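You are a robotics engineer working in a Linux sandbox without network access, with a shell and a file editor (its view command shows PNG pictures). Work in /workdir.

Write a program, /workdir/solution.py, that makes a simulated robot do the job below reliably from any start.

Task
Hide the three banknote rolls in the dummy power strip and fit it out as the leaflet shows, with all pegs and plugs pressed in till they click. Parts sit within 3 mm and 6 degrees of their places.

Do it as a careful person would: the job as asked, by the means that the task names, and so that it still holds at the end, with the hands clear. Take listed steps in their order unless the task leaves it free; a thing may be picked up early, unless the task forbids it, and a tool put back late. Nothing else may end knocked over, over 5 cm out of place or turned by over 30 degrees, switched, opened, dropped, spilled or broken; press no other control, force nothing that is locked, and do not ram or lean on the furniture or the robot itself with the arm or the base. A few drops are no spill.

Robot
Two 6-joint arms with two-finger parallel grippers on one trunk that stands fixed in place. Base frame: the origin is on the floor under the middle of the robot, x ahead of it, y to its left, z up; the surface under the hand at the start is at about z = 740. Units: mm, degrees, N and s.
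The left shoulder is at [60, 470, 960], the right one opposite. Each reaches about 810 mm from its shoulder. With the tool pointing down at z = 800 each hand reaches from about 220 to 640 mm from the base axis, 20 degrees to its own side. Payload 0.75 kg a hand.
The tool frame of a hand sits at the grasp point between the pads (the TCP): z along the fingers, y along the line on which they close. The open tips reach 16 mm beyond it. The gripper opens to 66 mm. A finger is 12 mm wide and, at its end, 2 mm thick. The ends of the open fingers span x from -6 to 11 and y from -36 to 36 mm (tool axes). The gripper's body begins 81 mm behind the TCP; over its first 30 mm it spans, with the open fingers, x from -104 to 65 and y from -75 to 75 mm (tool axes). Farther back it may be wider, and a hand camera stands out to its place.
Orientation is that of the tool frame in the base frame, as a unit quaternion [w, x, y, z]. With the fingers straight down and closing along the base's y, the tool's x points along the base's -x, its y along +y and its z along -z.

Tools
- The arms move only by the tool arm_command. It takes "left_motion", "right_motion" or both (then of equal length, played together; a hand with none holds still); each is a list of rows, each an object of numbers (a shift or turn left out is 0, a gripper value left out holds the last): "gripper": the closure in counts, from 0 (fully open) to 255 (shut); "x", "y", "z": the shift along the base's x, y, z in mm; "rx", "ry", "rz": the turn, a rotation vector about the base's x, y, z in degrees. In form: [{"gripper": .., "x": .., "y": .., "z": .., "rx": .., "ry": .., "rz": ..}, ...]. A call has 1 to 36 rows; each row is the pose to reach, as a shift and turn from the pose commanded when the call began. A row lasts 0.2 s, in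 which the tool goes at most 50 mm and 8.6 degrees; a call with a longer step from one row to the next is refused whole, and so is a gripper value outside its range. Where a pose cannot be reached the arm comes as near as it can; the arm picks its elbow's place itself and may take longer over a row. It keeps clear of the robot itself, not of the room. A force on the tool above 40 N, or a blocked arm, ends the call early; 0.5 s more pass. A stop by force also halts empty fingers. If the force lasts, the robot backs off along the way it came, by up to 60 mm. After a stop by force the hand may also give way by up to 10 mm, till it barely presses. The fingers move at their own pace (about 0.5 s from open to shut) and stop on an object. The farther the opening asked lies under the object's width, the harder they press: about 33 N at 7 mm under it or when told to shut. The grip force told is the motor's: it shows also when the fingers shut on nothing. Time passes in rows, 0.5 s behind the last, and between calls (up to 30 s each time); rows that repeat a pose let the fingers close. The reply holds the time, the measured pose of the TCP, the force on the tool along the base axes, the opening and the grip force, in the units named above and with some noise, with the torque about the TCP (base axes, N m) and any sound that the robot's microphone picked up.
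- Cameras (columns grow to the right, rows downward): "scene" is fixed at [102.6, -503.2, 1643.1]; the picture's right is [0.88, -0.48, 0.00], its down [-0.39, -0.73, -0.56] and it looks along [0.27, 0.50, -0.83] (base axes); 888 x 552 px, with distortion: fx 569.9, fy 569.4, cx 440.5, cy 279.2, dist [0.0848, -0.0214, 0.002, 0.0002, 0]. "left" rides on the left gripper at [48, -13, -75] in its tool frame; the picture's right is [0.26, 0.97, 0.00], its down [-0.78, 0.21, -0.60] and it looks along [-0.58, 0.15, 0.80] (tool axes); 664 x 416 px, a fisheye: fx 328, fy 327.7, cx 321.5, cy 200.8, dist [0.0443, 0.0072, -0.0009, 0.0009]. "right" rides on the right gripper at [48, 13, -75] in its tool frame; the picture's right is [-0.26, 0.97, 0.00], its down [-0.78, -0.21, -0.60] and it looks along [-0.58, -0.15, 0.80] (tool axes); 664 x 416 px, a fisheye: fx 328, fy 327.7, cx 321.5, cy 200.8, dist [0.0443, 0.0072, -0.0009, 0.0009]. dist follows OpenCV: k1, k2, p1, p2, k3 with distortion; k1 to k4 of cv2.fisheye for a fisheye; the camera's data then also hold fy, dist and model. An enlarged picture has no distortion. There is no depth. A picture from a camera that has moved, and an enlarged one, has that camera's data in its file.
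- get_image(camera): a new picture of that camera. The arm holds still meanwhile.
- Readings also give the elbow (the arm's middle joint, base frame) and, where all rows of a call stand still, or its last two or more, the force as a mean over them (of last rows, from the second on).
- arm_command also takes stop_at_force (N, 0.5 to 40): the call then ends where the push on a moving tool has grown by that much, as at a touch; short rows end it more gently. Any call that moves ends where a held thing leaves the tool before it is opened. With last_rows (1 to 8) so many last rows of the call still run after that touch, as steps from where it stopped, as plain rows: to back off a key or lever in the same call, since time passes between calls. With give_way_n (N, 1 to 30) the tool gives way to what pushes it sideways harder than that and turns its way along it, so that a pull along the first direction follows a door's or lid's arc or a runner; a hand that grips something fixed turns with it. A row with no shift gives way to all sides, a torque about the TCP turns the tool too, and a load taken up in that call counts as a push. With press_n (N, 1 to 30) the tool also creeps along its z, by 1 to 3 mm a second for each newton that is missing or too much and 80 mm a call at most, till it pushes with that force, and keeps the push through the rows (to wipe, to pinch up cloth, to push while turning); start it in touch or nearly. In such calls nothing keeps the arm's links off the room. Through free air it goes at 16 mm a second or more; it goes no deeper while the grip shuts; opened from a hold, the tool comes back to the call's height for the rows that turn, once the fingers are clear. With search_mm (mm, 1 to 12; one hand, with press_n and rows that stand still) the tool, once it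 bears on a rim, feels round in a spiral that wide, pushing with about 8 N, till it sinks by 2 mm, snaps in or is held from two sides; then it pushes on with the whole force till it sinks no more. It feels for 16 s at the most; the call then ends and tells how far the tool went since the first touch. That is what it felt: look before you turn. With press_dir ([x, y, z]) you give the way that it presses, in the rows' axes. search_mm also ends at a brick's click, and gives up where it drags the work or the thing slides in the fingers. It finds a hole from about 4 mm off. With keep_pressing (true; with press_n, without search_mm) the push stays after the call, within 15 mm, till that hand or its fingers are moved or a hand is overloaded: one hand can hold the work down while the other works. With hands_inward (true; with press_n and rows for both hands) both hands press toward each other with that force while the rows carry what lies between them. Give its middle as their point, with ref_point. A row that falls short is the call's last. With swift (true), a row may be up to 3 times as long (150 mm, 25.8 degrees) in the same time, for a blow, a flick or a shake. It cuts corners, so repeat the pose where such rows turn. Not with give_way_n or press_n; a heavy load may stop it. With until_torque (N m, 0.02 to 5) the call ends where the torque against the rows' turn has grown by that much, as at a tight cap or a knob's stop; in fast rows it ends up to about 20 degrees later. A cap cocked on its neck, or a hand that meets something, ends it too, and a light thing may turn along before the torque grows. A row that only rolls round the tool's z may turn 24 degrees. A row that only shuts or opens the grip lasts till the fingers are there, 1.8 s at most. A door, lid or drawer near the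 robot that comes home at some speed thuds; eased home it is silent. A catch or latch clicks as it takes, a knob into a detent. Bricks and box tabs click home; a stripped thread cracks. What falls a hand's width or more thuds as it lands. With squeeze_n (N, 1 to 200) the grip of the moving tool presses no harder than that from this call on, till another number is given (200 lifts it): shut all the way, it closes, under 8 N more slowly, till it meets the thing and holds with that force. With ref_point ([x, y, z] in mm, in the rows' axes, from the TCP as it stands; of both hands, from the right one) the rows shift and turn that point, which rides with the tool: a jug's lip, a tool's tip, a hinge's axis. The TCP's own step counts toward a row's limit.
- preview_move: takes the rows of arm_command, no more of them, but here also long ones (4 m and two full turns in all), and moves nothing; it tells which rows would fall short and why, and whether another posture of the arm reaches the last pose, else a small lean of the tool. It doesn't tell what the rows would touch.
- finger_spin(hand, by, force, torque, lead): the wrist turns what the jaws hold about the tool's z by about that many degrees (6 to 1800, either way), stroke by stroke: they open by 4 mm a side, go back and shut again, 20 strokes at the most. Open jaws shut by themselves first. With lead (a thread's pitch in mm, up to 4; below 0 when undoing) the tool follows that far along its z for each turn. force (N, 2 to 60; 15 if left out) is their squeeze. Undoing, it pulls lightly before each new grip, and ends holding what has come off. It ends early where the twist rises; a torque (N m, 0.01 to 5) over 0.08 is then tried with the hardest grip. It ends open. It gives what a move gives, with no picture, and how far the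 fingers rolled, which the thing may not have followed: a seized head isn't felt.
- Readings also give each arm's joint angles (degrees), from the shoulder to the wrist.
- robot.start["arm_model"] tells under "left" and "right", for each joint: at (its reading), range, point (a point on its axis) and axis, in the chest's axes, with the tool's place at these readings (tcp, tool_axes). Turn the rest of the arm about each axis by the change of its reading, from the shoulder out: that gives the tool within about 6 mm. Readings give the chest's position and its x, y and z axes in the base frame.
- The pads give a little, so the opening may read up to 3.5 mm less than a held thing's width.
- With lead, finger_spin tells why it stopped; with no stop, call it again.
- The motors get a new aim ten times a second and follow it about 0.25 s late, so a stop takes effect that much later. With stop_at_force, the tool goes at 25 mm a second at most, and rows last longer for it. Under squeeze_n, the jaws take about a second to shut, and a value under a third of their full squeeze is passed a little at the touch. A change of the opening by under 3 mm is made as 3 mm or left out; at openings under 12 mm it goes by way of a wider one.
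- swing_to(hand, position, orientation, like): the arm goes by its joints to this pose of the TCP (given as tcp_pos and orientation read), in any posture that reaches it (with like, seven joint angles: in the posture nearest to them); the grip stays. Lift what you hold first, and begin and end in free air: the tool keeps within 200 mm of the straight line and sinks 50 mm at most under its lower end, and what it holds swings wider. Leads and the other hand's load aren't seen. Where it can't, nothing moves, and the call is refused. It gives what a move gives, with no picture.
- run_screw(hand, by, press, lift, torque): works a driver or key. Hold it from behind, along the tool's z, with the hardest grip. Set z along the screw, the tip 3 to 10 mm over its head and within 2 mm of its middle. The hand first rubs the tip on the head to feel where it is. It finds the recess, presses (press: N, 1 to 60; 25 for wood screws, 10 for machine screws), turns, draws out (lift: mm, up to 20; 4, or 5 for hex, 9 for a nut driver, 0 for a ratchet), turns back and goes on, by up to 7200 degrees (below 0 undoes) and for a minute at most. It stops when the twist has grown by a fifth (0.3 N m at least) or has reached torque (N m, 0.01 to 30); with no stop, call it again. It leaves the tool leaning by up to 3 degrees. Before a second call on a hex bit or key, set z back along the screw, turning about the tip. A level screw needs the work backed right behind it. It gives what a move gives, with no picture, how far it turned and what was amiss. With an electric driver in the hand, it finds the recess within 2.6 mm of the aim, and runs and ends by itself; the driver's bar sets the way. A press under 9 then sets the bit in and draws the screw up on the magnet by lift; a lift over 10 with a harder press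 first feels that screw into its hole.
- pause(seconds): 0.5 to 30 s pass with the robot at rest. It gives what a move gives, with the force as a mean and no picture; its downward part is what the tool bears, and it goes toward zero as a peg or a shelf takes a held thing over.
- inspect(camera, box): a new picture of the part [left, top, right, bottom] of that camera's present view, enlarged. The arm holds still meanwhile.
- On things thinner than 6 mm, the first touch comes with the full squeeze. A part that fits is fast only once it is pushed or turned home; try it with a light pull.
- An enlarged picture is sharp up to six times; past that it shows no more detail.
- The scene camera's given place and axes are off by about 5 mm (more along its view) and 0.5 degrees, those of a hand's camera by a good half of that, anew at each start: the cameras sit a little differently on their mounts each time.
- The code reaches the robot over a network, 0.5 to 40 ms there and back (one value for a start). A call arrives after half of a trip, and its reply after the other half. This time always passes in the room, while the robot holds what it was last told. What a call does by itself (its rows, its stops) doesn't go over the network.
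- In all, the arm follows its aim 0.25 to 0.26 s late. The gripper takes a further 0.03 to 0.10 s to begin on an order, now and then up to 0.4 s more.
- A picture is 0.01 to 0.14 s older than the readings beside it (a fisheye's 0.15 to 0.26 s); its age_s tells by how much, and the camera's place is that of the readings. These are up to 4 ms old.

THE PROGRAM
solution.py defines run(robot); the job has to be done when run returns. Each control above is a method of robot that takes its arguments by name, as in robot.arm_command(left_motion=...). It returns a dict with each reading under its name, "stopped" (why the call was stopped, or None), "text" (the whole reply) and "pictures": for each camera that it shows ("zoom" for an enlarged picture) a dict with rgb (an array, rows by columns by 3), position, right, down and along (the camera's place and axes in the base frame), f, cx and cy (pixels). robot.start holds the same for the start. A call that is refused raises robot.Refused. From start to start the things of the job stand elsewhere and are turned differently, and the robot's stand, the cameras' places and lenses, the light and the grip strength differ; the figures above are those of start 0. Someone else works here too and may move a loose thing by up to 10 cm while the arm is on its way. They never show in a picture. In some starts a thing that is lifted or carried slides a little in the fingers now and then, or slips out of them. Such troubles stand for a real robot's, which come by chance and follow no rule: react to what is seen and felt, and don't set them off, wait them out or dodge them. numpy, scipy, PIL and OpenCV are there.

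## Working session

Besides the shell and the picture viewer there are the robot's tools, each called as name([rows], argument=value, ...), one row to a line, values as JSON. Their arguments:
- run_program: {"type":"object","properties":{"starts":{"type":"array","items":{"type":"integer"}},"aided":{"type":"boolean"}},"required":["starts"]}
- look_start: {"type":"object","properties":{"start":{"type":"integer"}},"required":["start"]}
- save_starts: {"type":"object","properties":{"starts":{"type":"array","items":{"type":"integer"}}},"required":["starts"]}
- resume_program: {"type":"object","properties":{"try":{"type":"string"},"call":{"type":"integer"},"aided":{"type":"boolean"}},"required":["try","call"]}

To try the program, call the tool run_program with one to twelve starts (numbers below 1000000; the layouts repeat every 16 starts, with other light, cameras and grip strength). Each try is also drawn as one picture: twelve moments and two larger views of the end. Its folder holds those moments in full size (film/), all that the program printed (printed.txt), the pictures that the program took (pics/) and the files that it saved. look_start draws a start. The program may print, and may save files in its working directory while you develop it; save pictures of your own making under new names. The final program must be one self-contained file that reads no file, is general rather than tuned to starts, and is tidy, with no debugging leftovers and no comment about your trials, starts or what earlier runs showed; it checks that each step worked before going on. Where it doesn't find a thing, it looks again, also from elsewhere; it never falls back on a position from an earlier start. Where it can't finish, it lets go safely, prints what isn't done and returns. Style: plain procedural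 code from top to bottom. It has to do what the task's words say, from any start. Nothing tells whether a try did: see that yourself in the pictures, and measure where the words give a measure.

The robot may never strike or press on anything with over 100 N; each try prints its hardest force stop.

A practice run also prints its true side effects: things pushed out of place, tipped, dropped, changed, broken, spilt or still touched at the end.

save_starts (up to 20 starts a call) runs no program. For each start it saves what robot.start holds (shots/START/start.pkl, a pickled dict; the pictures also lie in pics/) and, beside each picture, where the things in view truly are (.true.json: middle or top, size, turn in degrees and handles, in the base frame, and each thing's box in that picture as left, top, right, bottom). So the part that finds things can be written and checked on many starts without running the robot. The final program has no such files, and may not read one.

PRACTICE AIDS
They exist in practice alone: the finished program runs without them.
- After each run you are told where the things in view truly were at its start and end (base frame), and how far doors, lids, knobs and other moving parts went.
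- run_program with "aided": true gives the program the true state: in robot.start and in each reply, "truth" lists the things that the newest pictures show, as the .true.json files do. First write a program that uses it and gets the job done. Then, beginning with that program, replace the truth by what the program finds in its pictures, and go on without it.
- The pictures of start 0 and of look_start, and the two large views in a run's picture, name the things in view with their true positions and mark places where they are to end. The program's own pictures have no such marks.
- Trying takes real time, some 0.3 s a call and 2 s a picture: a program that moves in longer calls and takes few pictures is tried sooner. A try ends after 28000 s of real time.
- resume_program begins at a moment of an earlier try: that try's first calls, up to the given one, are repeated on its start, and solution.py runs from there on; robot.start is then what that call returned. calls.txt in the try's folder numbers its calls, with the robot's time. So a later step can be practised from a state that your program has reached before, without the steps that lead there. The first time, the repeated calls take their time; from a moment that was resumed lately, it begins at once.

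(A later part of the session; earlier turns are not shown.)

```bash
cd /workdir && ls && wc -l src/* && cat dev/mk.sh && cat src/a_geometry.py src/b_parts.py
```

```text
__pycache__
dev
old
pics
runs
shots
solution.py
src
start0
   200 src/a_geometry.py
   247 src/b_parts.py
   217 src/c_vision.py
    85 src/d_kinematics.py
   253 src/e_arms.py
   149 src/f_look.py
   142 src/g_space.py
   307 src/h_find.py
   174 src/i_plan.py
   294 src/j_handle.py
   103 src/k_job.py
  2171 total
#!/bin/bash
cd /workdir; cat src/[a-y]_*.py dev/tap.py dev/${2:-e3}.py > solution.py; echo "LAST = '${1:-stick}'" >> solution.py; python -m py_compile solution.py
import itertools
import time

import cv2
import numpy as np
from scipy.spatial import ConvexHull
from scipy.spatial.transform import Rotation

# ---------------------------------------------------------------- frames
# Lengths are in mm and angles in degrees. A pose is a 4 x 4 matrix; a step is a shift and a rotation vector.

EX, EY, EZ = np.eye(3)
RANDOM = np.random.default_rng(1)


def frame(rot=np.eye(3), pos=(0, 0, 0)):
    pose = np.eye(4)
    pose[:3, :3] = rot
    pose[:3, 3] = pos
    return pose


def shift(*pos):
    return frame(pos=np.hstack(pos))


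def turn(axis, degrees):
    return frame(cv2.Rodrigues(np.radians(degrees) * np.asarray(axis, float))[0])


def inverse(pose):
    rot = pose[:3, :3].T
    return frame(rot, -rot @ pose[:3, 3])


def apply(pose, points):
    return np.asarray(points, float) @ pose[:3, :3].T + pose[:3, 3]


def length(vectors):
    return np.sqrt(np.sum(np.square(vectors), -1))


def unit(vectors):
    return vectors / np.maximum(length(vectors), 1e-9)[..., None]


def motion(pivot, step):
    """The rigid motion that turns about the pivot and then shifts."""
    return shift(pivot + step[:3]) @ turn(step[3:], 1) @ shift(-pivot)


def nudged(pose, step):
    return motion(pose[:3, 3], step) @ pose


def step_between(start, end):
    rot = Rotation.from_matrix(end[:3, :3] @ start[:3, :3].T)
    return np.r_[end[:3, 3] - start[:3, 3], rot.as_rotvec(degrees=True)]


def distance(a, b):
    """How far two poses are apart, in mm and in degrees."""
    return length(step_between(a, b).reshape(2, 3))


def spread(*sigmas):
    """A step's covariance from six standard deviations, or from one for its shift and one for its turn."""
    return np.diag(np.repeat(sigmas, 6 // len(sigmas)) ** 2.0)


# ---------------------------------------------------------------- shapes
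# A shape has convex solids, which hide and collide, and samples of its edges, of its turned outlines
# and of its coloured faces, which are compared with pictures. A body is a shape with a pose.

# Mean and spread of log(red / green), log(blue / green) and log(brightness), each less that of the board.
TINTS = {'board': (0, -0.01, -0.05, 0.03, 0.06, 0.35), 'wood': (0.05, -0.22, 0.15, 0.04, 0.09, 0.5),
         'grey': (-0.17, 0.15, 0.42, 0.03, 0.06, 0.28), 'white': (-0.13, 0.08, 0.7, 0.03, 0.08, 0.27),
         'black': (-0.15, 0.14, -0.5, 0.05, 0.07, 0.3), 'red': (0.8, -0.02, -0.15, 0.2, 0.1, 0.3),
         'yellow': (0.05, -0.95, 0.15, 0.07, 0.2, 0.3), 'green': (-0.74, -0.3, -0.1, 0.13, 0.08, 0.3),
         'blue': (-0.6, 0.61, 0, 0.08, 0.09, 0.25), 'note': (-0.39, 0.37, 0.35, 0.09, 0.09, 0.27),
         'pink': (0.22, 0.23, 0.38, 0.06, 0.07, 0.28), 'teal': (-0.82, 0.17, 0.12, 0.17, 0.07, 0.33),
         'purple': (0.18, 0.62, -0.12, 0.06, 0.15, 0.3)}
COLOURS = list(TINTS)


def new_shape():
    return {'corners': [], 'planes': [], 'edges': [], 'outlines': [], 'faces': []}


def finished(shape):
    sizes = {'corners': (24, 3), 'planes': (14, 4), 'edges': (14,), 'outlines': (7,), 'faces': (8,)}
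    return {key: np.array(shape[key], float).reshape((-1,) + size) for key, size in sizes.items()}


def fractions(span, pitch):
    count = max(1, int(span / pitch + 0.43))
    return (np.arange(count) + 0.5) / count


def grid(*axes):
    return np.array(list(itertools.product(*axes)), float)


def add_solid(shape, corners):
    planes = ConvexHull(corners).equations
    repeated = np.tril(planes[:, :3] @ planes[:, :3].T > 0.99999, -1).any(1)
    shape['corners'].append(np.resize(corners, (24, 3)))
    shape['planes'].append(np.resize(planes[~repeated], (14, 4)))


def add_block(shape, low, high):
    add_solid(shape, grid(*zip(low, high)))


def add_edge(shape, start, end, normal_a, normal_b, radius=0.0, pitch=2.5):
    """A straight edge between two faces, rounded with the radius."""
    start, end = np.array(start, float), np.array(end, float)
    span = length(end - start)
    for t in fractions(span, pitch):
        shape['edges'].append(np.r_[start + t * (end - start), (end - start) / span, normal_a, normal_b, radius, pitch])


def add_patch(shape, low, high, normal, colour, pitch=4.0):
    for point in grid(*[a + (b - a) * fractions(abs(b - a), pitch) for a, b in zip(low, high)]):
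        shape['faces'].append(np.r_[point, normal, COLOURS.index(colour), pitch ** 2])


def add_box_edges(shape, low, high, radius=0.0, pitch=2.5, without=None):
    """A box's edges; `without` is the z side (-1 or 1) whose edges do not show."""
    middle, half, axes = np.add(low, high) / 2, np.subtract(high, low) / 2 - radius, np.eye(3)
    for along, sign_a, sign_b in itertools.product(range(3), (-1, 1), (-1, 1)):
        a, b = sign_a * axes[(along + 1) % 3], sign_b * axes[(along + 2) % 3]
        if a[2] + b[2] != without:
            centre, reach = middle + (a + b) * half, axes[along] * half
            add_edge(shape, centre - reach, centre + reach, a, b, radius, pitch)


def add_box(shape, low, high, colour, radius=0.0, pitch=2.5, without=None):
    add_block(shape, np.add(low, 0.3 * radius), np.subtract(high, 0.3 * radius))
    add_box_edges(shape, low, high, radius, pitch, without)
    middle, half = np.add(low, high) / 2, np.subtract(high, low) / 2
    for normal in np.vstack([np.eye(3), -np.eye(3)]):
        if normal[2] != without:
            centre, reach = middle + normal * half, (1 - np.abs(normal)) * (half - radius / 2)
            add_patch(shape, centre - reach, centre + reach, normal, colour, 2 * pitch)


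def add_opening(shape, x, y, half_x, half_y, z, pitch=3.0):
    """The rim of a rectangular pocket in a level face."""
    for side in (-1, 1):
        add_edge(shape, (x + side * half_x, y - half_y, z), (x + side * half_x, y + half_y, z), EZ, -side * EX, 0, pitch)
        add_edge(shape, (x - half_x, y + side * half_y, z), (x + half_x, y + side * half_y, z), EZ, -side * EY, 0, pitch)


def add_ring(shape, x, y, z, radius, up=1, hole=False, pitch=2.0):
    """The level rim of a cylinder or of a hole."""
    for angle in 2 * np.pi * fractions(2 * np.pi * radius, pitch):
        radial = np.array([np.cos(angle), np.sin(angle), 0])
        shape['edges'].append(np.r_[np.array([x, y, z]) + radius * radial, np.cross(EZ, radial), up * EZ,
                                    up * EZ if hole else radial, 0, pitch])


def add_turned(shape, x, y, profile, colour, pitch=2.0):
    """A surface of revolution about an upright axis, from (z, radius) pairs going upward."""
    for (z0, r0), (z1, r1) in zip(profile, profile[1:]):
        span = np.hypot(z1 - z0, r1 - r0)
        out, up = (z1 - z0) / span, (r0 - r1) / span
        add_solid(shape, np.array([(x + r * np.cos(a), y + r * np.sin(a), z)
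                                   for z, r in ((z0, r0), (z1, r1)) for a in np.arange(12) * np.pi / 6]))
        for t in fractions(span, pitch):
            shape['outlines'].append([x, y, z0 + t * (z1 - z0), r0 + t * (r1 - r0), out, up, pitch])
        for t in fractions(span, 2 * pitch):
            radius = r0 + t * (r1 - r0)
            angles = 2 * np.pi * fractions(max(2 * np.pi * radius, 16 * pitch), 2 * pitch)
            for c, s in zip(np.cos(angles), np.sin(angles)):
                shape['faces'].append([x + radius * c, y + radius * s, z0 + t * (z1 - z0), out * c, out * s, up,
                                       COLOURS.index(colour), 4 * np.pi * radius * pitch / len(angles)])


def solids_of(bodies):
    """The corners and the planes of all solids of the bodies."""
    return (np.concatenate([apply(pose, shape['corners']) for shape, pose in bodies]),
            np.concatenate([shape['planes'] @ inverse(pose) for shape, pose in bodies]))


def hidden(points, eye, bodies):
    """Which points have a solid between them and the eye."""
    corners, planes = solids_of(bodies)
    centres = corners.mean(1)
    radii = length(corners - centres[:, None]).max(1)
    ways = points - eye
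    along = unit(ways) @ (centres - eye).T
    i, j = np.nonzero((length(centres - eye) ** 2 - along ** 2 < radii ** 2) & (along - radii < length(ways)[:, None]))
    slopes = (planes[j, :, :3] @ ways[i, :, None])[..., 0] + 1e-9
    crossings = -(planes @ np.r_[eye, 1])[j] / slopes
    enter, leave = np.where(slopes < 0, crossings, 0).max(1), np.where(slopes > 0, crossings, 1).min(1)
    blocked = np.zeros(len(points), bool)
    blocked[i[np.maximum(enter, 0) < np.minimum(leave, 1)]] = True
    return blocked


# ---------------------------------------------------------------- the things of the job
# All places are given in the board's frame, which lies on the board's surface under the middle of the
# strip's base, with y along the strip toward its dark end.

PITCH = 54.0
PEG_HOLE = 148.1
BASE_TOP = 30.0
TABLE = -8.0
PLUG_HOLDERS = [(x, y) for x in (30, -65) for y in (-240, -325)]
PEG_HOLDERS = [(-170, -240), (-170, -300)]
STICK_HOLDER = (-170, -365, 13)
ROLL_HOLDERS = [(x, 245) for x in (40, -20, -80)]
ROLL_CRADLES = [(0, 82), (0, 0), (0, -82)]


def add_cradle(shape, x, y, floor, colour):
    for end in (-1, 1):
        for centre, half in (((0, 35), (5.7, 1.2)), ((-13.2, 21.6), (1.2, 1.2)), ((13.2, 21.6), (1.2, 1.2))):
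            middle = np.array([x + centre[0], y + end * centre[1]])
            add_box(shape, np.r_[middle - half, floor], np.r_[middle + half, floor + 11], colour, 0, 3, without=-1)


def board_shape():
    shape = new_shape()
    add_block(shape, (-234.5, -419.4, TABLE), (84.2, 419.4, 0))
    add_box_edges(shape, (-234.5, -419.4, TABLE), (84.2, 419.4, 0), 0, 6, without=-1)
    add_opening(shape, -75.1, 0, 154.2, 414.3, 0, 6)
    add_patch(shape, (-222, -407, 0), (72, 407, 0), EZ, 'board', 20)
    add_box_edges(shape, (-29, -162, 0), (29, 162, BASE_TOP), 0, 4, without=-1)
    add_opening(shape, 0, 0, 26.6, 134.2, BASE_TOP, 4)
    add_block(shape, (-29, -162, 0), (29, 162, 4))
    for side in (-1, 1):
        add_block(shape, (26.6 * side, -162, 0), (29 * side, 162, BASE_TOP))
        add_block(shape, (-29, 134.2 * side, 0), (29, 162 * side, BASE_TOP))
        add_ring(shape, 0, PEG_HOLE * side, BASE_TOP, 3.4, hole=True)
        add_edge(shape, (29 * side, -138, 0), (29 * side, 138, 0), side * EX, -EZ, 0, 4)
    for x, y in PLUG_HOLDERS:
        add_box(shape, (x - 13, y - 18, 0), (x + 13, y + 18, 20), 'wood', 0.4, 4)
        for side in (-1, 1):
            add_ring(shape, x, y + 9.5 * side, 20, 3, hole=True)
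    for x, y in PEG_HOLDERS:
        add_box(shape, (x - 11, y - 11, 0), (x + 11, y + 11, 35), 'wood', 0.4, 4)
        add_ring(shape, x, y, 35, 3.8, hole=True)
    for holder, cradle in zip(ROLL_HOLDERS, ROLL_CRADLES):
        add_cradle(shape, *holder, 0, 'wood')
        add_cradle(shape, *cradle, 4, 'white')
    x, y, z = STICK_HOLDER
    add_box(shape, (x - 9, y - 13, 0), (x + 9, y + 13, z), 'wood', 0.4, 4)
    return finished(shape)


def add_grid(shape, half, bottom, top, colour):
    """The rails, ribs and pierced ends round a row of five square openings."""
    borders = [-162] + [k * PITCH + side * half for k in range(-2, 3) for side in (-1, 1)] + [162]
    for y0, y1 in zip(borders[::2], borders[1::2]):
        add_block(shape, (-29, y0, bottom), (29, y1, top))
        add_patch(shape, (-24, y0 + 2, top), (24, y1 - 2, top), EZ, colour, 10)
    for k in range(-2, 3):
        add_opening(shape, 0, k * PITCH, half, half, top, 4)
    for side in (-1, 1):
        add_block(shape, (side * half, -162, bottom), (side * 29, 162, top))
        add_patch(shape, (side * half, -160, top), (side * 29, 160, top), EZ, colour, 10)
        add_ring(shape, 0, side * PEG_HOLE, top, 3.7, hole=True)


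def deck_shape():
    shape = new_shape()
    add_box_edges(shape, (-29, -162, 4.3), (29, 162, 16), 0, 4)
    add_block(shape, (-26, -133, 0), (26, 133, 5))
    add_block(shape, (-29, -162, 5), (29, 162, 9.6))
    add_grid(shape, 21.6, 9.6, 16, 'grey')
    return finished(shape)


def face_frame_shape():
    shape = new_shape()
    add_box_edges(shape, (-29, -162, 0), (29, 162, 12), 0, 4)
    add_grid(shape, 19.2, 0, 12, 'white')
    return finished(shape)


def insert_shape(colour):
    shape = new_shape()
    add_box(shape, (-21, -21, 0), (21, 21, 6), colour, 0.5)
    add_box(shape, (-18.5, -18.5, 6), (18.5, 18.5, 23.5), colour, 0.3, without=-1)
    if colour == 'black':
        add_box(shape, (-12, -8, 22.5), (12, 8, 28), 'red', 1, without=-1)
    else:
        for side in (-1, 1):
            add_ring(shape, 0, 9.5 * side, 23.5, 2.55, hole=True, pitch=0.8)
    return finished(shape)


def roll_shape():
    shape = new_shape()
    add_turned(shape, 0, 0, [(-32.3, 10), (-31.3, 11), (31.3, 11), (32.3, 10)], 'note')
    for side in (-1, 1):
        add_ring(shape, 0, 0, 32.2 * side, 10.4, side)
    return finished(shape)


def peg_shape():
    shape = new_shape()
    add_turned(shape, 0, 0, [(-34.6, 1), (-31.6, 2.9), (0, 2.9)], 'black', 1.5)
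    add_turned(shape, 0, 0, [(0, 8.9), (10, 8.9)], 'black', 1.5)
    add_ring(shape, 0, 0, -34.6, 1, -1, pitch=1)
    add_ring(shape, 0, 0, 0, 8.8, -1)
    add_ring(shape, 0, 0, 10, 8.8)
    add_patch(shape, (-6, -6, 10), (6, 6, 10), EZ, 'black')
    return finished(shape)


def plug_shape(name):
    shape = new_shape()
    for side in (-1, 1):
        add_turned(shape, 0, 9.5 * side, [(-19, 0.8), (-17, 2), (0, 2)], 'grey', 1.5)
        add_ring(shape, 0, 9.5 * side, -19, 0.8, -1, pitch=1)
    if name == 'charger':
        add_box(shape, (-13, -18, 0), (13, 18, 42), 'white', 0.7)
        add_opening(shape, 0, 0, 2.75, 6.4, 42, 1.5)
    elif name == 'adaptor':
        add_box(shape, (-16, -21, 0), (16, 21, 48), 'black', 3)
    elif name == 'repeller':
        add_box(shape, (-20, -20, 0), (20, 20, 30), 'teal', 4)
    else:
        dome = [(23 + 19 * np.sin(a), 19 * np.cos(a)) for a in np.radians(np.arange(0, 89, 11))]
        add_turned(shape, 0, 0, [(0, 20), (18, 20)], 'pink')
        add_turned(shape, 0, 0, [(18, 19)] + dome, 'white')
        add_ring(shape, 0, 0, 0, 20, -1)
        add_ring(shape, 0, 0, 18, 20)
        add_patch(shape, (-13, -13, 0), (13, 13, 0), -EZ, 'pink', 6)
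    return finished(shape)


def stick_shape():
    shape = new_shape()
    add_box(shape, (-2.25, -6, -11), (2.25, 6, 0), 'grey', 0, 1.5, without=1)
    add_box(shape, (-4.5, -8.5, 0), (4.5, 8.5, 22), 'purple', 1, 2)
    add_box(shape, (-4.5, -8.5, 22), (4.5, 8.5, 46), 'white', 2.5, 2)
    return finished(shape)


def leaflet_shape():
    shape = new_shape()
    add_block(shape, (0, -210, 0), (3, 210, 297))
    add_box_edges(shape, (0, -210, 0), (3, 210, 297), 0, 8)
    return finished(shape)


def block_shape(*blocks):
    shape = new_shape()
    for low, high in blocks:
        add_block(shape, low, high)
    return finished(shape)


def finger_shape(side):
    """A finger in the tool's frame, with its inner face at y = 0."""
    sections = [(16, -0.8, 9.4, 0, 2.5), (-10, -11, 15, 2, 16.5), (-40, -22, 23, 5, 27), (-66, -26, 26, 5, 28)]
    shape = new_shape()
    for pair in zip(sections, sections[1:]):
        add_solid(shape, np.vstack([grid((x0, x1), (side * y0, side * y1), [z]) for z, x0, x1, y0, y1 in pair]))
    return finished(shape)


def finger_lines(width):
    """The edges of the fingers that their own camera sees as outlines."""
    shape = new_shape()
    for side in (-1, 1):
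        for start, end, outward in (((8.3, 0, 16), (0.4, 0, 16), (0, -1, 0)), ((9.7, 3.3, 14), (14.7, 12.6, -10), (1, 1, 0)),
                                    ((-1.3, 0.2, 14), (-16.8, 4.5, -29), (0, -1, 0))):
            start, end = (np.add(point, (0, width / 2, 0)) * (1, side, 1) for point in (start, end))
            sight = unit(start - (48, 0, -75))
            normal = unit(np.cross(end - start, sight))
            normal *= np.sign(normal @ np.multiply(outward, (1, side, 1)))
            add_edge(shape, start, end, unit(normal - sight), unit(normal + sight), 0, 1.5)
    return finished(shape)


BOARD = (board_shape(), frame())
LEAFLET = leaflet_shape()
STAND = block_shape(((-240, -595, 790), (174, 595, 835)), ((-260, -70, 835), (-110, 70, 1600)))
WALL = block_shape(((-800, 630, TABLE), (500, 700, 900)))
BASE = block_shape(((-31, -164, 0), (31, 164, BASE_TOP + 1)))
PINCH = np.array([4.3, 0, 12])
FINGERS = {side: finger_shape(side) for side in (-1, 1)}
PALM = block_shape(((-38, -75, -104), (31, 75, -66)), ((-114, -36, -133), (-30, 36, -93)),
                   ((-30, -30, -225), (30, 30, -104)))
LENS = block_shape(((31, -25, -112), (67, 25, -69)))
LINK = block_shape(((-30, -32, -40), (330, 32, 40)))


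def new_part(name, shape, colours, rests, sites, folds, seat, under, depth, drop=0.0, clicks=False, homes=()):
    """Rests are (tilt, roll) pairs, sites are (height, line of the jaws, width, extra depth) and folds count its symmetry.

    The seat is its final pose, in the frame of the part under it or else in the board's. It goes in by the depth
    and may be let go of from as high as the drop. Homes are poses in which it is worth looking for first.
    """
    faces = shape['faces']
    middle = np.average(faces[:, :3], 0, faces[:, 7]) * EZ
    points = np.vstack([shape['corners'].reshape(-1, 3), faces[:, :3]])
    rests = [turn(EY, tilt) @ turn(EZ, roll) @ shift(-middle) for tilt, roll in rests]
    return {'name': name, 'shape': shape, 'colours': [COLOURS.index(colour) for colour in colours], 'middle': middle,
            'points': points[ConvexHull(points).vertices], 'radius': length(points - middle).max(),
            'rests': [shift(0, 0, -apply(rest, points)[:, 2].min()) @ rest for rest in rests], 'sites': sites,
            'twins': np.array([turn(EZ, 360 * k / folds) for k in range(folds)]), 'seat': seat, 'under': under,
            'depth': depth, 'drop': drop, 'clicks': clicks, 'homes': list(homes),
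            'pose': None, 'last': None, 'doubt': None, 'seated': False, 'pressed': 0, 'clicked': False, 'setbacks': 0}


def box_sites(heights, across_x, across_y, tall=None):
    """Sites across the sides at these heights, and from end to end where the height is given."""
    ends = [(tall / 2, EZ, tall, 0), (tall / 2, -EZ, tall, 0)] if tall else []
    return [(z, line, width, 0) for z in heights for line, width in ((EX, across_x), (EY, across_y))] + ends


def new_parts():
    parts, lying = [], [(90, 0), (90, 90)]
    for k, (cradle, holder) in enumerate(zip(ROLL_CRADLES, ROLL_HOLDERS)):
        parts.append(new_part('roll %d' % (k + 1), roll_shape(), ['note'], [(90, 0), (0, 0)],
                              [(z, EY, 22, 0) for z in (0, 10, -10, 20, -20)], 36, shift(cradle, 15) @ turn(EX, 90), None, 11, 18,
                              homes=[shift(holder, 11) @ turn(EX, 90)]))
    parts.append(new_part('deck', deck_shape(), ['grey'], [(0, 0)], [], 2, shift(0, 0, BASE_TOP - 4.3), None, 4.3,
                          homes=[shift(-93, 0, 0)]))
    for k, colour in enumerate(('black', 'red', 'yellow', 'green', 'blue')):
        parts.append(new_part(colour + ' socket' if k else 'switch', insert_shape(colour), [colour] + ['red'] * (k == 0),
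                              [(0, 0), (180, 0), (98, 0), (98, 90)], box_sites([17, 20], 37, 37) + box_sites([4], 42, 42, 23.5), 2,
                              shift(0, (2 - k) * PITCH, 9.6), 'deck', 6.4, 2))
    parts.append(new_part('frame', face_frame_shape(), ['white'], [(0, 0)], [], 2, shift(0, 0, 16), 'deck', 17.1,
                          homes=[shift(-185, 0, 0)]))
    for side, name in ((1, 'left peg'), (-1, 'right peg')):
        parts.append(new_part(name, peg_shape(), ['black'], [(90, 0), (78, 0), (180, 0)],
                              [(5.5, EY, 17.8, 0), (5.5, EY, 17.8, 2.5), (-10, EY, 5.8, 3.2), (-22, EY, 5.8, 3.2), (-22, EY, 5.8, 1)], 36, shift(0, side * PEG_HOLE, 12), 'frame', 34.6, 12,
                              True, [shift(holder, 35) for holder in PEG_HOLDERS]))
    round_sites = [(z, turn(EZ, heading)[:3, 0], width, 0) for z, width in ((10, 40), (23, 38)) for heading in range(0, 180, 15)]
    for name, colour, rests, sites, socket in (
            ('charger', 'white', lying + [(180, 0)], box_sites([12, 23, 33], 26, 36, 42), 'red'),
            ('adaptor', 'black', lying + [(180, 0)], box_sites([14, 27, 38], 32, 42, 48), 'yellow'),
            ('night light', 'pink', [(93, roll) for roll in range(0, 180, 30)] + [(45, 0), (61, 90)], round_sites, 'green'),
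            ('repeller', 'teal', lying + [(180, 0), (45, 0), (61, 90)], box_sites([12, 20], 40, 40, 30), 'blue')):
        parts.append(new_part(name, plug_shape(name), [colour], rests, sites, 2, shift(0, 0, 23.5), socket + ' socket', 19, 5,
                              True, [shift(holder, 20) for holder in PLUG_HOLDERS]))
    parts.append(new_part('stick', stick_shape(), ['purple'], lying, box_sites([10, 18, 27, 36], 9, 17), 2, shift(0, 0, 42),
                          'charger', 11, 2, True, [shift(STICK_HOLDER)]))
    return {part['name']: part for part in parts}
```

```bash
cd /workdir && cat src/c_vision.py
```

```text
# ---------------------------------------------------------------- cameras and edge fitting


def new_view(picture):
    u, _, vt = np.linalg.svd(np.array([picture['right'], picture['down'], picture['along']], float).T)
    return {'pose': frame(u @ vt, picture['position']), 'rgb': np.asarray(picture['rgb'], np.float32),
            'focal': np.array([picture['f'], picture.get('fy', picture['f'])], float),
            'centre': np.array([picture['cx'], picture['cy']], float),
            'model': picture.get('model'), 'dist': picture.get('dist'), 'screens': []}


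def distorted(view, xy):
    r2 = xy[..., :1] ** 2 + xy[..., 1:] ** 2
    k = view['dist']
    if view['model'] == 'fisheye':
        r = np.sqrt(r2) + 1e-9
        t = np.arctan(r)
        return xy * (t / r * np.polyval([k[3], k[2], k[1], k[0], 1], t * t))
    if view['model'] == 'radial':
        r2 = np.minimum(r2, 2.0)
        tangential = 2 * xy[..., :1] * xy[..., 1:] * [k[2], k[3]] + (r2 + 2 * xy ** 2) * [k[3], k[2]]
        return xy * np.polyval([k[4], k[1], k[0], 1], r2) + tangential
    return xy


def project(view, points):
    local = apply(inverse(view['pose']), points)
    return distorted(view, local[..., :2] / np.maximum(local[..., 2:], 1.0)) * view['focal'] + view['centre']


def pixels_per_mm(view, points):
    return view['focal'][0] / length(points - view['pose'][:3, 3])


def in_picture(view, points):
    pixels = project(view, points)
    ahead = unit(points - view['pose'][:3, 3]) @ view['pose'][:3, 2] > 0.45
    return ahead & np.all((pixels > 3) & (pixels < np.array(view['rgb'].shape[1::-1]) - 4), -1)


def sample(image, pixels):
    flat = np.asarray(pixels, np.float32).reshape(-1, 2)
    padded = np.resize(flat, (len(flat) // 2048 + 1, 2048, 2))
    values = cv2.remap(image, padded, None, cv2.INTER_LINEAR, borderMode=cv2.BORDER_REPLICATE)
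    return values.reshape((-1,) + image.shape[2:])[:len(flat)].reshape(pixels.shape[:-1] + image.shape[2:])


def contour(shape, pose, eye):
    """The edge samples that face the eye, as rows of point, outward normal, length and outline flag."""
    eye = apply(inverse(pose), eye)
    edges = shape['edges']
    sight = unit(eye - edges[:, :3])
    face_a, face_b = np.sum(edges[:, 6:9] * sight, 1), np.sum(edges[:, 9:12] * sight, 1)
    bisector = unit(edges[:, 6:9] + edges[:, 9:12])
    normal = np.cross(edges[:, 3:6], sight)
    seen_length = length(normal)
    normal = unit(normal) * np.where(np.sum(normal * bisector, 1) < 0, -1, 1)[:, None]
    outline = np.minimum(face_a, face_b) <= 0
    facing = (seen_length > 0.25) & np.where(outline, np.maximum(face_a, face_b) > 0.03,
                                             (np.minimum(face_a, face_b) > 0.15) & (edges[:, 12] < 1.6))
    points = edges[:, :3] + edges[:, 12:13] * np.where(outline[:, None], normal, bisector)
    rows = [np.c_[points, normal, seen_length * edges[:, 13], outline][facing]]
    turned = shape['outlines']
    sight = eye - turned[:, :3]
    cosine = (turned[:, 3] - turned[:, 5] * sight[:, 2] / turned[:, 4]) / (length(sight[:, :2]) + 1e-6)
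    for side in (-1, 1) if len(turned) else ():
        angle = np.arctan2(sight[:, 1], sight[:, 0]) + side * np.arccos(cosine.clip(-1, 1))
        radial = np.c_[np.cos(angle), np.sin(angle), 0 * angle]
        rows.append(np.c_[turned[:, :3] + turned[:, 3:4] * radial, turned[:, 4:5] * radial + turned[:, 5:6] * EZ,
                          turned[:, 6] * length(unit(sight)[:, :2]), np.ones(len(turned))][np.abs(cosine) < 0.98])
    return moved_samples(pose, np.vstack(rows))


def moved_samples(pose, rows):
    return np.c_[apply(pose, rows[:, :3]), rows[:, 3:6] @ pose[:3, :3].T, rows[:, 6:]]


def visible_edges(view, bodies, screens):
    eye = view['pose'][:3, 3]
    edges = np.vstack([contour(shape, pose, eye) for shape, pose in bodies])
    edges = edges[in_picture(view, edges[:, :3])]
    lifted = edges[:, :3] + 0.5 * edges[:, 3:6] * edges[:, 7:8] + unit(eye - edges[:, :3])
    return edges[~hidden(lifted, eye, bodies + screens + view['screens'])]


def visible_faces(view, bodies, screens):
    """The face samples in view, as rows of point, normal, colour and area seen."""
    eye = view['pose'][:3, 3]
    faces = np.vstack([moved_samples(pose, shape['faces']) for shape, pose in bodies])
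    sight = unit(eye - faces[:, :3])
    facing = np.sum(sight * faces[:, 3:6], 1)
    faces[:, 7] *= facing
    keep = (facing > 0.12) & in_picture(view, faces[:, :3])
    return faces[keep][~hidden((faces[:, :3] + 1.5 * sight)[keep], eye, bodies + screens + view['screens'])]


def edge_pixels(view, edges):
    """Where the edge samples fall in the picture, and the direction across them there."""
    pixels = project(view, edges[:, :3])
    return pixels, unit(project(view, edges[:, :3] + 0.1 * edges[:, 3:6]) - pixels)


def find_edges(view, pixels, across, reach):
    """For each sample, the offset (pixels, across the edge) of the best step in the picture, and its weight."""
    stride = max(0.7, reach / 10)
    offsets = stride * np.arange(-int(reach / stride) - 3, int(reach / stride) + 4)
    line = pixels[:, None] + offsets[:, None] * across[:, None]
    along = across[:, None, ::-1] * [1, -1]
    profile = sum(sample(view['rgb'], line + t * along) for t in (-1.8, -0.6, 0.6, 1.8)) / 4
    change = length(profile[:, 3:] + profile[:, 2:-1] - profile[:, 1:-2] - profile[:, :-3]) / 2
    contrast = change / (profile.mean((1, 2))[:, None] + 16)
    offsets = (offsets[1:-2] + offsets[2:-1]) / 2
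    peaks = (change[:, 1:-1] >= change[:, :-2]) & (change[:, 1:-1] > change[:, 2:])
    merit = peaks * np.tanh(contrast[:, 1:-1] / 0.4) * np.exp(-(offsets[1:-1] / reach) ** 2)
    best, rows = np.argmax(merit, 1) + 1, np.arange(len(pixels))
    before, peak, after = (change[rows, best + d] for d in (-1, 0, 1))
    between = np.clip(0.5 * (before - after) / np.minimum(before - 2 * peak + after, -1e-6), -1, 1)
    weight = np.clip((contrast[rows, best] - 0.04) / 0.2, 0, 1) * (merit[rows, best - 1] > 0)
    return offsets[best] + stride * between, weight


def pixel_slopes(view, points, pivot):
    """Pixel motion of the points per mm of shift and per degree of turn about the pivot."""
    per_mm = np.moveaxis(project(view, points + 0.01 * np.eye(3)[:, None]) - project(view, points), 0, -1) / 0.01
    return np.concatenate([per_mm, np.radians(np.cross((points - pivot)[:, None], per_mm))], -1)


def edge_distances(view):
    """For eight directions, each pixel's distance from the nearest edge that runs that way."""
    if 'distances' not in view:
        smooth = cv2.GaussianBlur(np.log(view['rgb'] + 16), (0, 0), 0.9)
        dx, dy = cv2.Sobel(smooth, -1, 1, 0), cv2.Sobel(smooth, -1, 0, 1)
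        xx, yy, xy = np.sum(dx * dx, 2), np.sum(dy * dy, 2), np.sum(dx * dy, 2)
        angle, strength = 0.5 * np.arctan2(2 * xy, xx - yy), 500 * np.sqrt(xx + yy)
        ridge = cv2.Canny((strength * np.cos(angle)).astype(np.int16), (strength * np.sin(angle)).astype(np.int16),
                          110, 220, L2gradient=True) > 0
        view['distances'] = np.stack([
            cv2.distanceTransform((~(ridge & (np.abs(np.cos(angle - k * np.pi / 8)) > 0.93))).astype(np.uint8),
                                  cv2.DIST_L2, 3) for k in range(8)]).clip(0, 200)
    return view['distances']


def cells(image, pixels):
    """Row and column indices of the pixels, kept inside the image."""
    column, row = np.moveaxis(np.rint(pixels).astype(np.int32), -1, 0)
    return row.clip(0, image.shape[0] - 1), column.clip(0, image.shape[1] - 1)


def on_edges(view, pixels, across, blur):
    """How well (0 to 1) each pixel lies on an edge of its own direction."""
    bins = np.round(np.arctan2(across[:, 1], across[:, 0]) * 8 / np.pi).astype(int) % 8
    return 1 / (1 + (edge_distances(view)[(bins,) + cells(view['rgb'], pixels)] / blur) ** 2)


def thinned(rows, count):
    return rows[np.unique(np.linspace(0, len(rows) - 1, count).astype(int))] if len(rows) > count else rows


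def search_step(sights, pivot, covariance):
    """The step, within the covariance, that lays the edge samples of each (view, edges) on its picture's edges."""
    sights = [(view, thinned(edges, 240)) for view, edges in sights]
    root = np.linalg.cholesky(covariance + 1e-9 * np.eye(6))
    scales = [np.median(length(length(pixel_slopes(view, edges[:, :3], pivot) @ root))) for view, edges in sights]
    if max(scales) < 2.5:
        return np.zeros(6)
    count = int(np.clip(60 * max(scales), 300, 2500))
    tries, scatter = np.vstack([np.zeros(6), 1.2 * RANDOM.normal(size=(count, 6))]), 0.5
    while True:
        steps = tries @ root.T
        rots = np.swapaxes(Rotation.from_rotvec(steps[:, 3:], degrees=True).as_matrix(), 1, 2)
        score = -0.003 * np.sum(tries ** 2, 1)
        for (view, edges), scale in zip(sights, scales):
            pixels = project(view, (edges[:, :3] - pivot) @ rots + (pivot + steps[:, None, :3]))
            agreement = on_edges(view, pixels, edge_pixels(view, edges)[1], max(1.2, 0.5 * scatter * scale))
            score += agreement.sum(1) / sum(len(rows) for _, rows in sights)
        best = np.argsort(-score)[:max(8, int(60 * scatter))]
        if scatter * max(scales) <= 3:
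            return steps[best[0]]
        scatter *= 0.62
        parents = tries[best]
        tries = np.vstack([parents, parents[RANDOM.integers(len(parents), size=count // 2)]
                           + scatter * RANDOM.normal(size=(count // 2, 6))])


def fit(views, bodies, screens, pivot, covariance):
    """Fit the bodies, as one rigid group that may move about the pivot within the covariance, to the views.

    Returns the step, the information that the pictures gave about it, the number of edge samples in view
    and the share of them that matched.
    """
    step, information, matched = np.zeros(6), np.zeros((6, 6)), np.zeros(0)
    firmness = np.linalg.inv(covariance + 1e-9 * np.eye(6))
    for reaches in ((), (5, 3.5), (2.5, 2, 2)):
        move = motion(pivot, step)
        moved = [(shape, move @ pose) for shape, pose in bodies]
        sights = [(view, moved_samples(inverse(move), visible_edges(view, moved, screens))) for view in views]
        sights = [(view, thinned(edges, 1500)) for view, edges in sights if len(edges) > 5]
        if not sights:
            return np.zeros(6), np.zeros((6, 6)), 0, 0.0
        if not reaches:
            step = search_step(sights, pivot, covariance)
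        for reach in reaches:
            information, pull, matched = np.zeros((6, 6)), -firmness @ step, []
            for view, edges in sights:
                edges = moved_samples(motion(pivot, step), edges)
                pixels, across = edge_pixels(view, edges)
                offset, weight = find_edges(view, pixels, across, reach)
                slopes = np.einsum('ni,nij->nj', across, pixel_slopes(view, edges[:, :3], pivot + step[:3]))
                noise = np.hypot(0.5, 0.2 * pixels_per_mm(view, edges[:, :3]))
                matched.extend((np.abs(offset) < 1.8 * noise) & (weight > 0.1))
                weight = weight / (1 + (offset / np.maximum(0.35 * reach, noise)) ** 2) ** 2 / (2 * noise) ** 2
                information += slopes.T @ (slopes * weight[:, None])
                pull += slopes.T @ (offset * weight)
            step = step + np.linalg.solve(information + firmness, pull)
    return step, information, len(matched), np.mean(matched)
```

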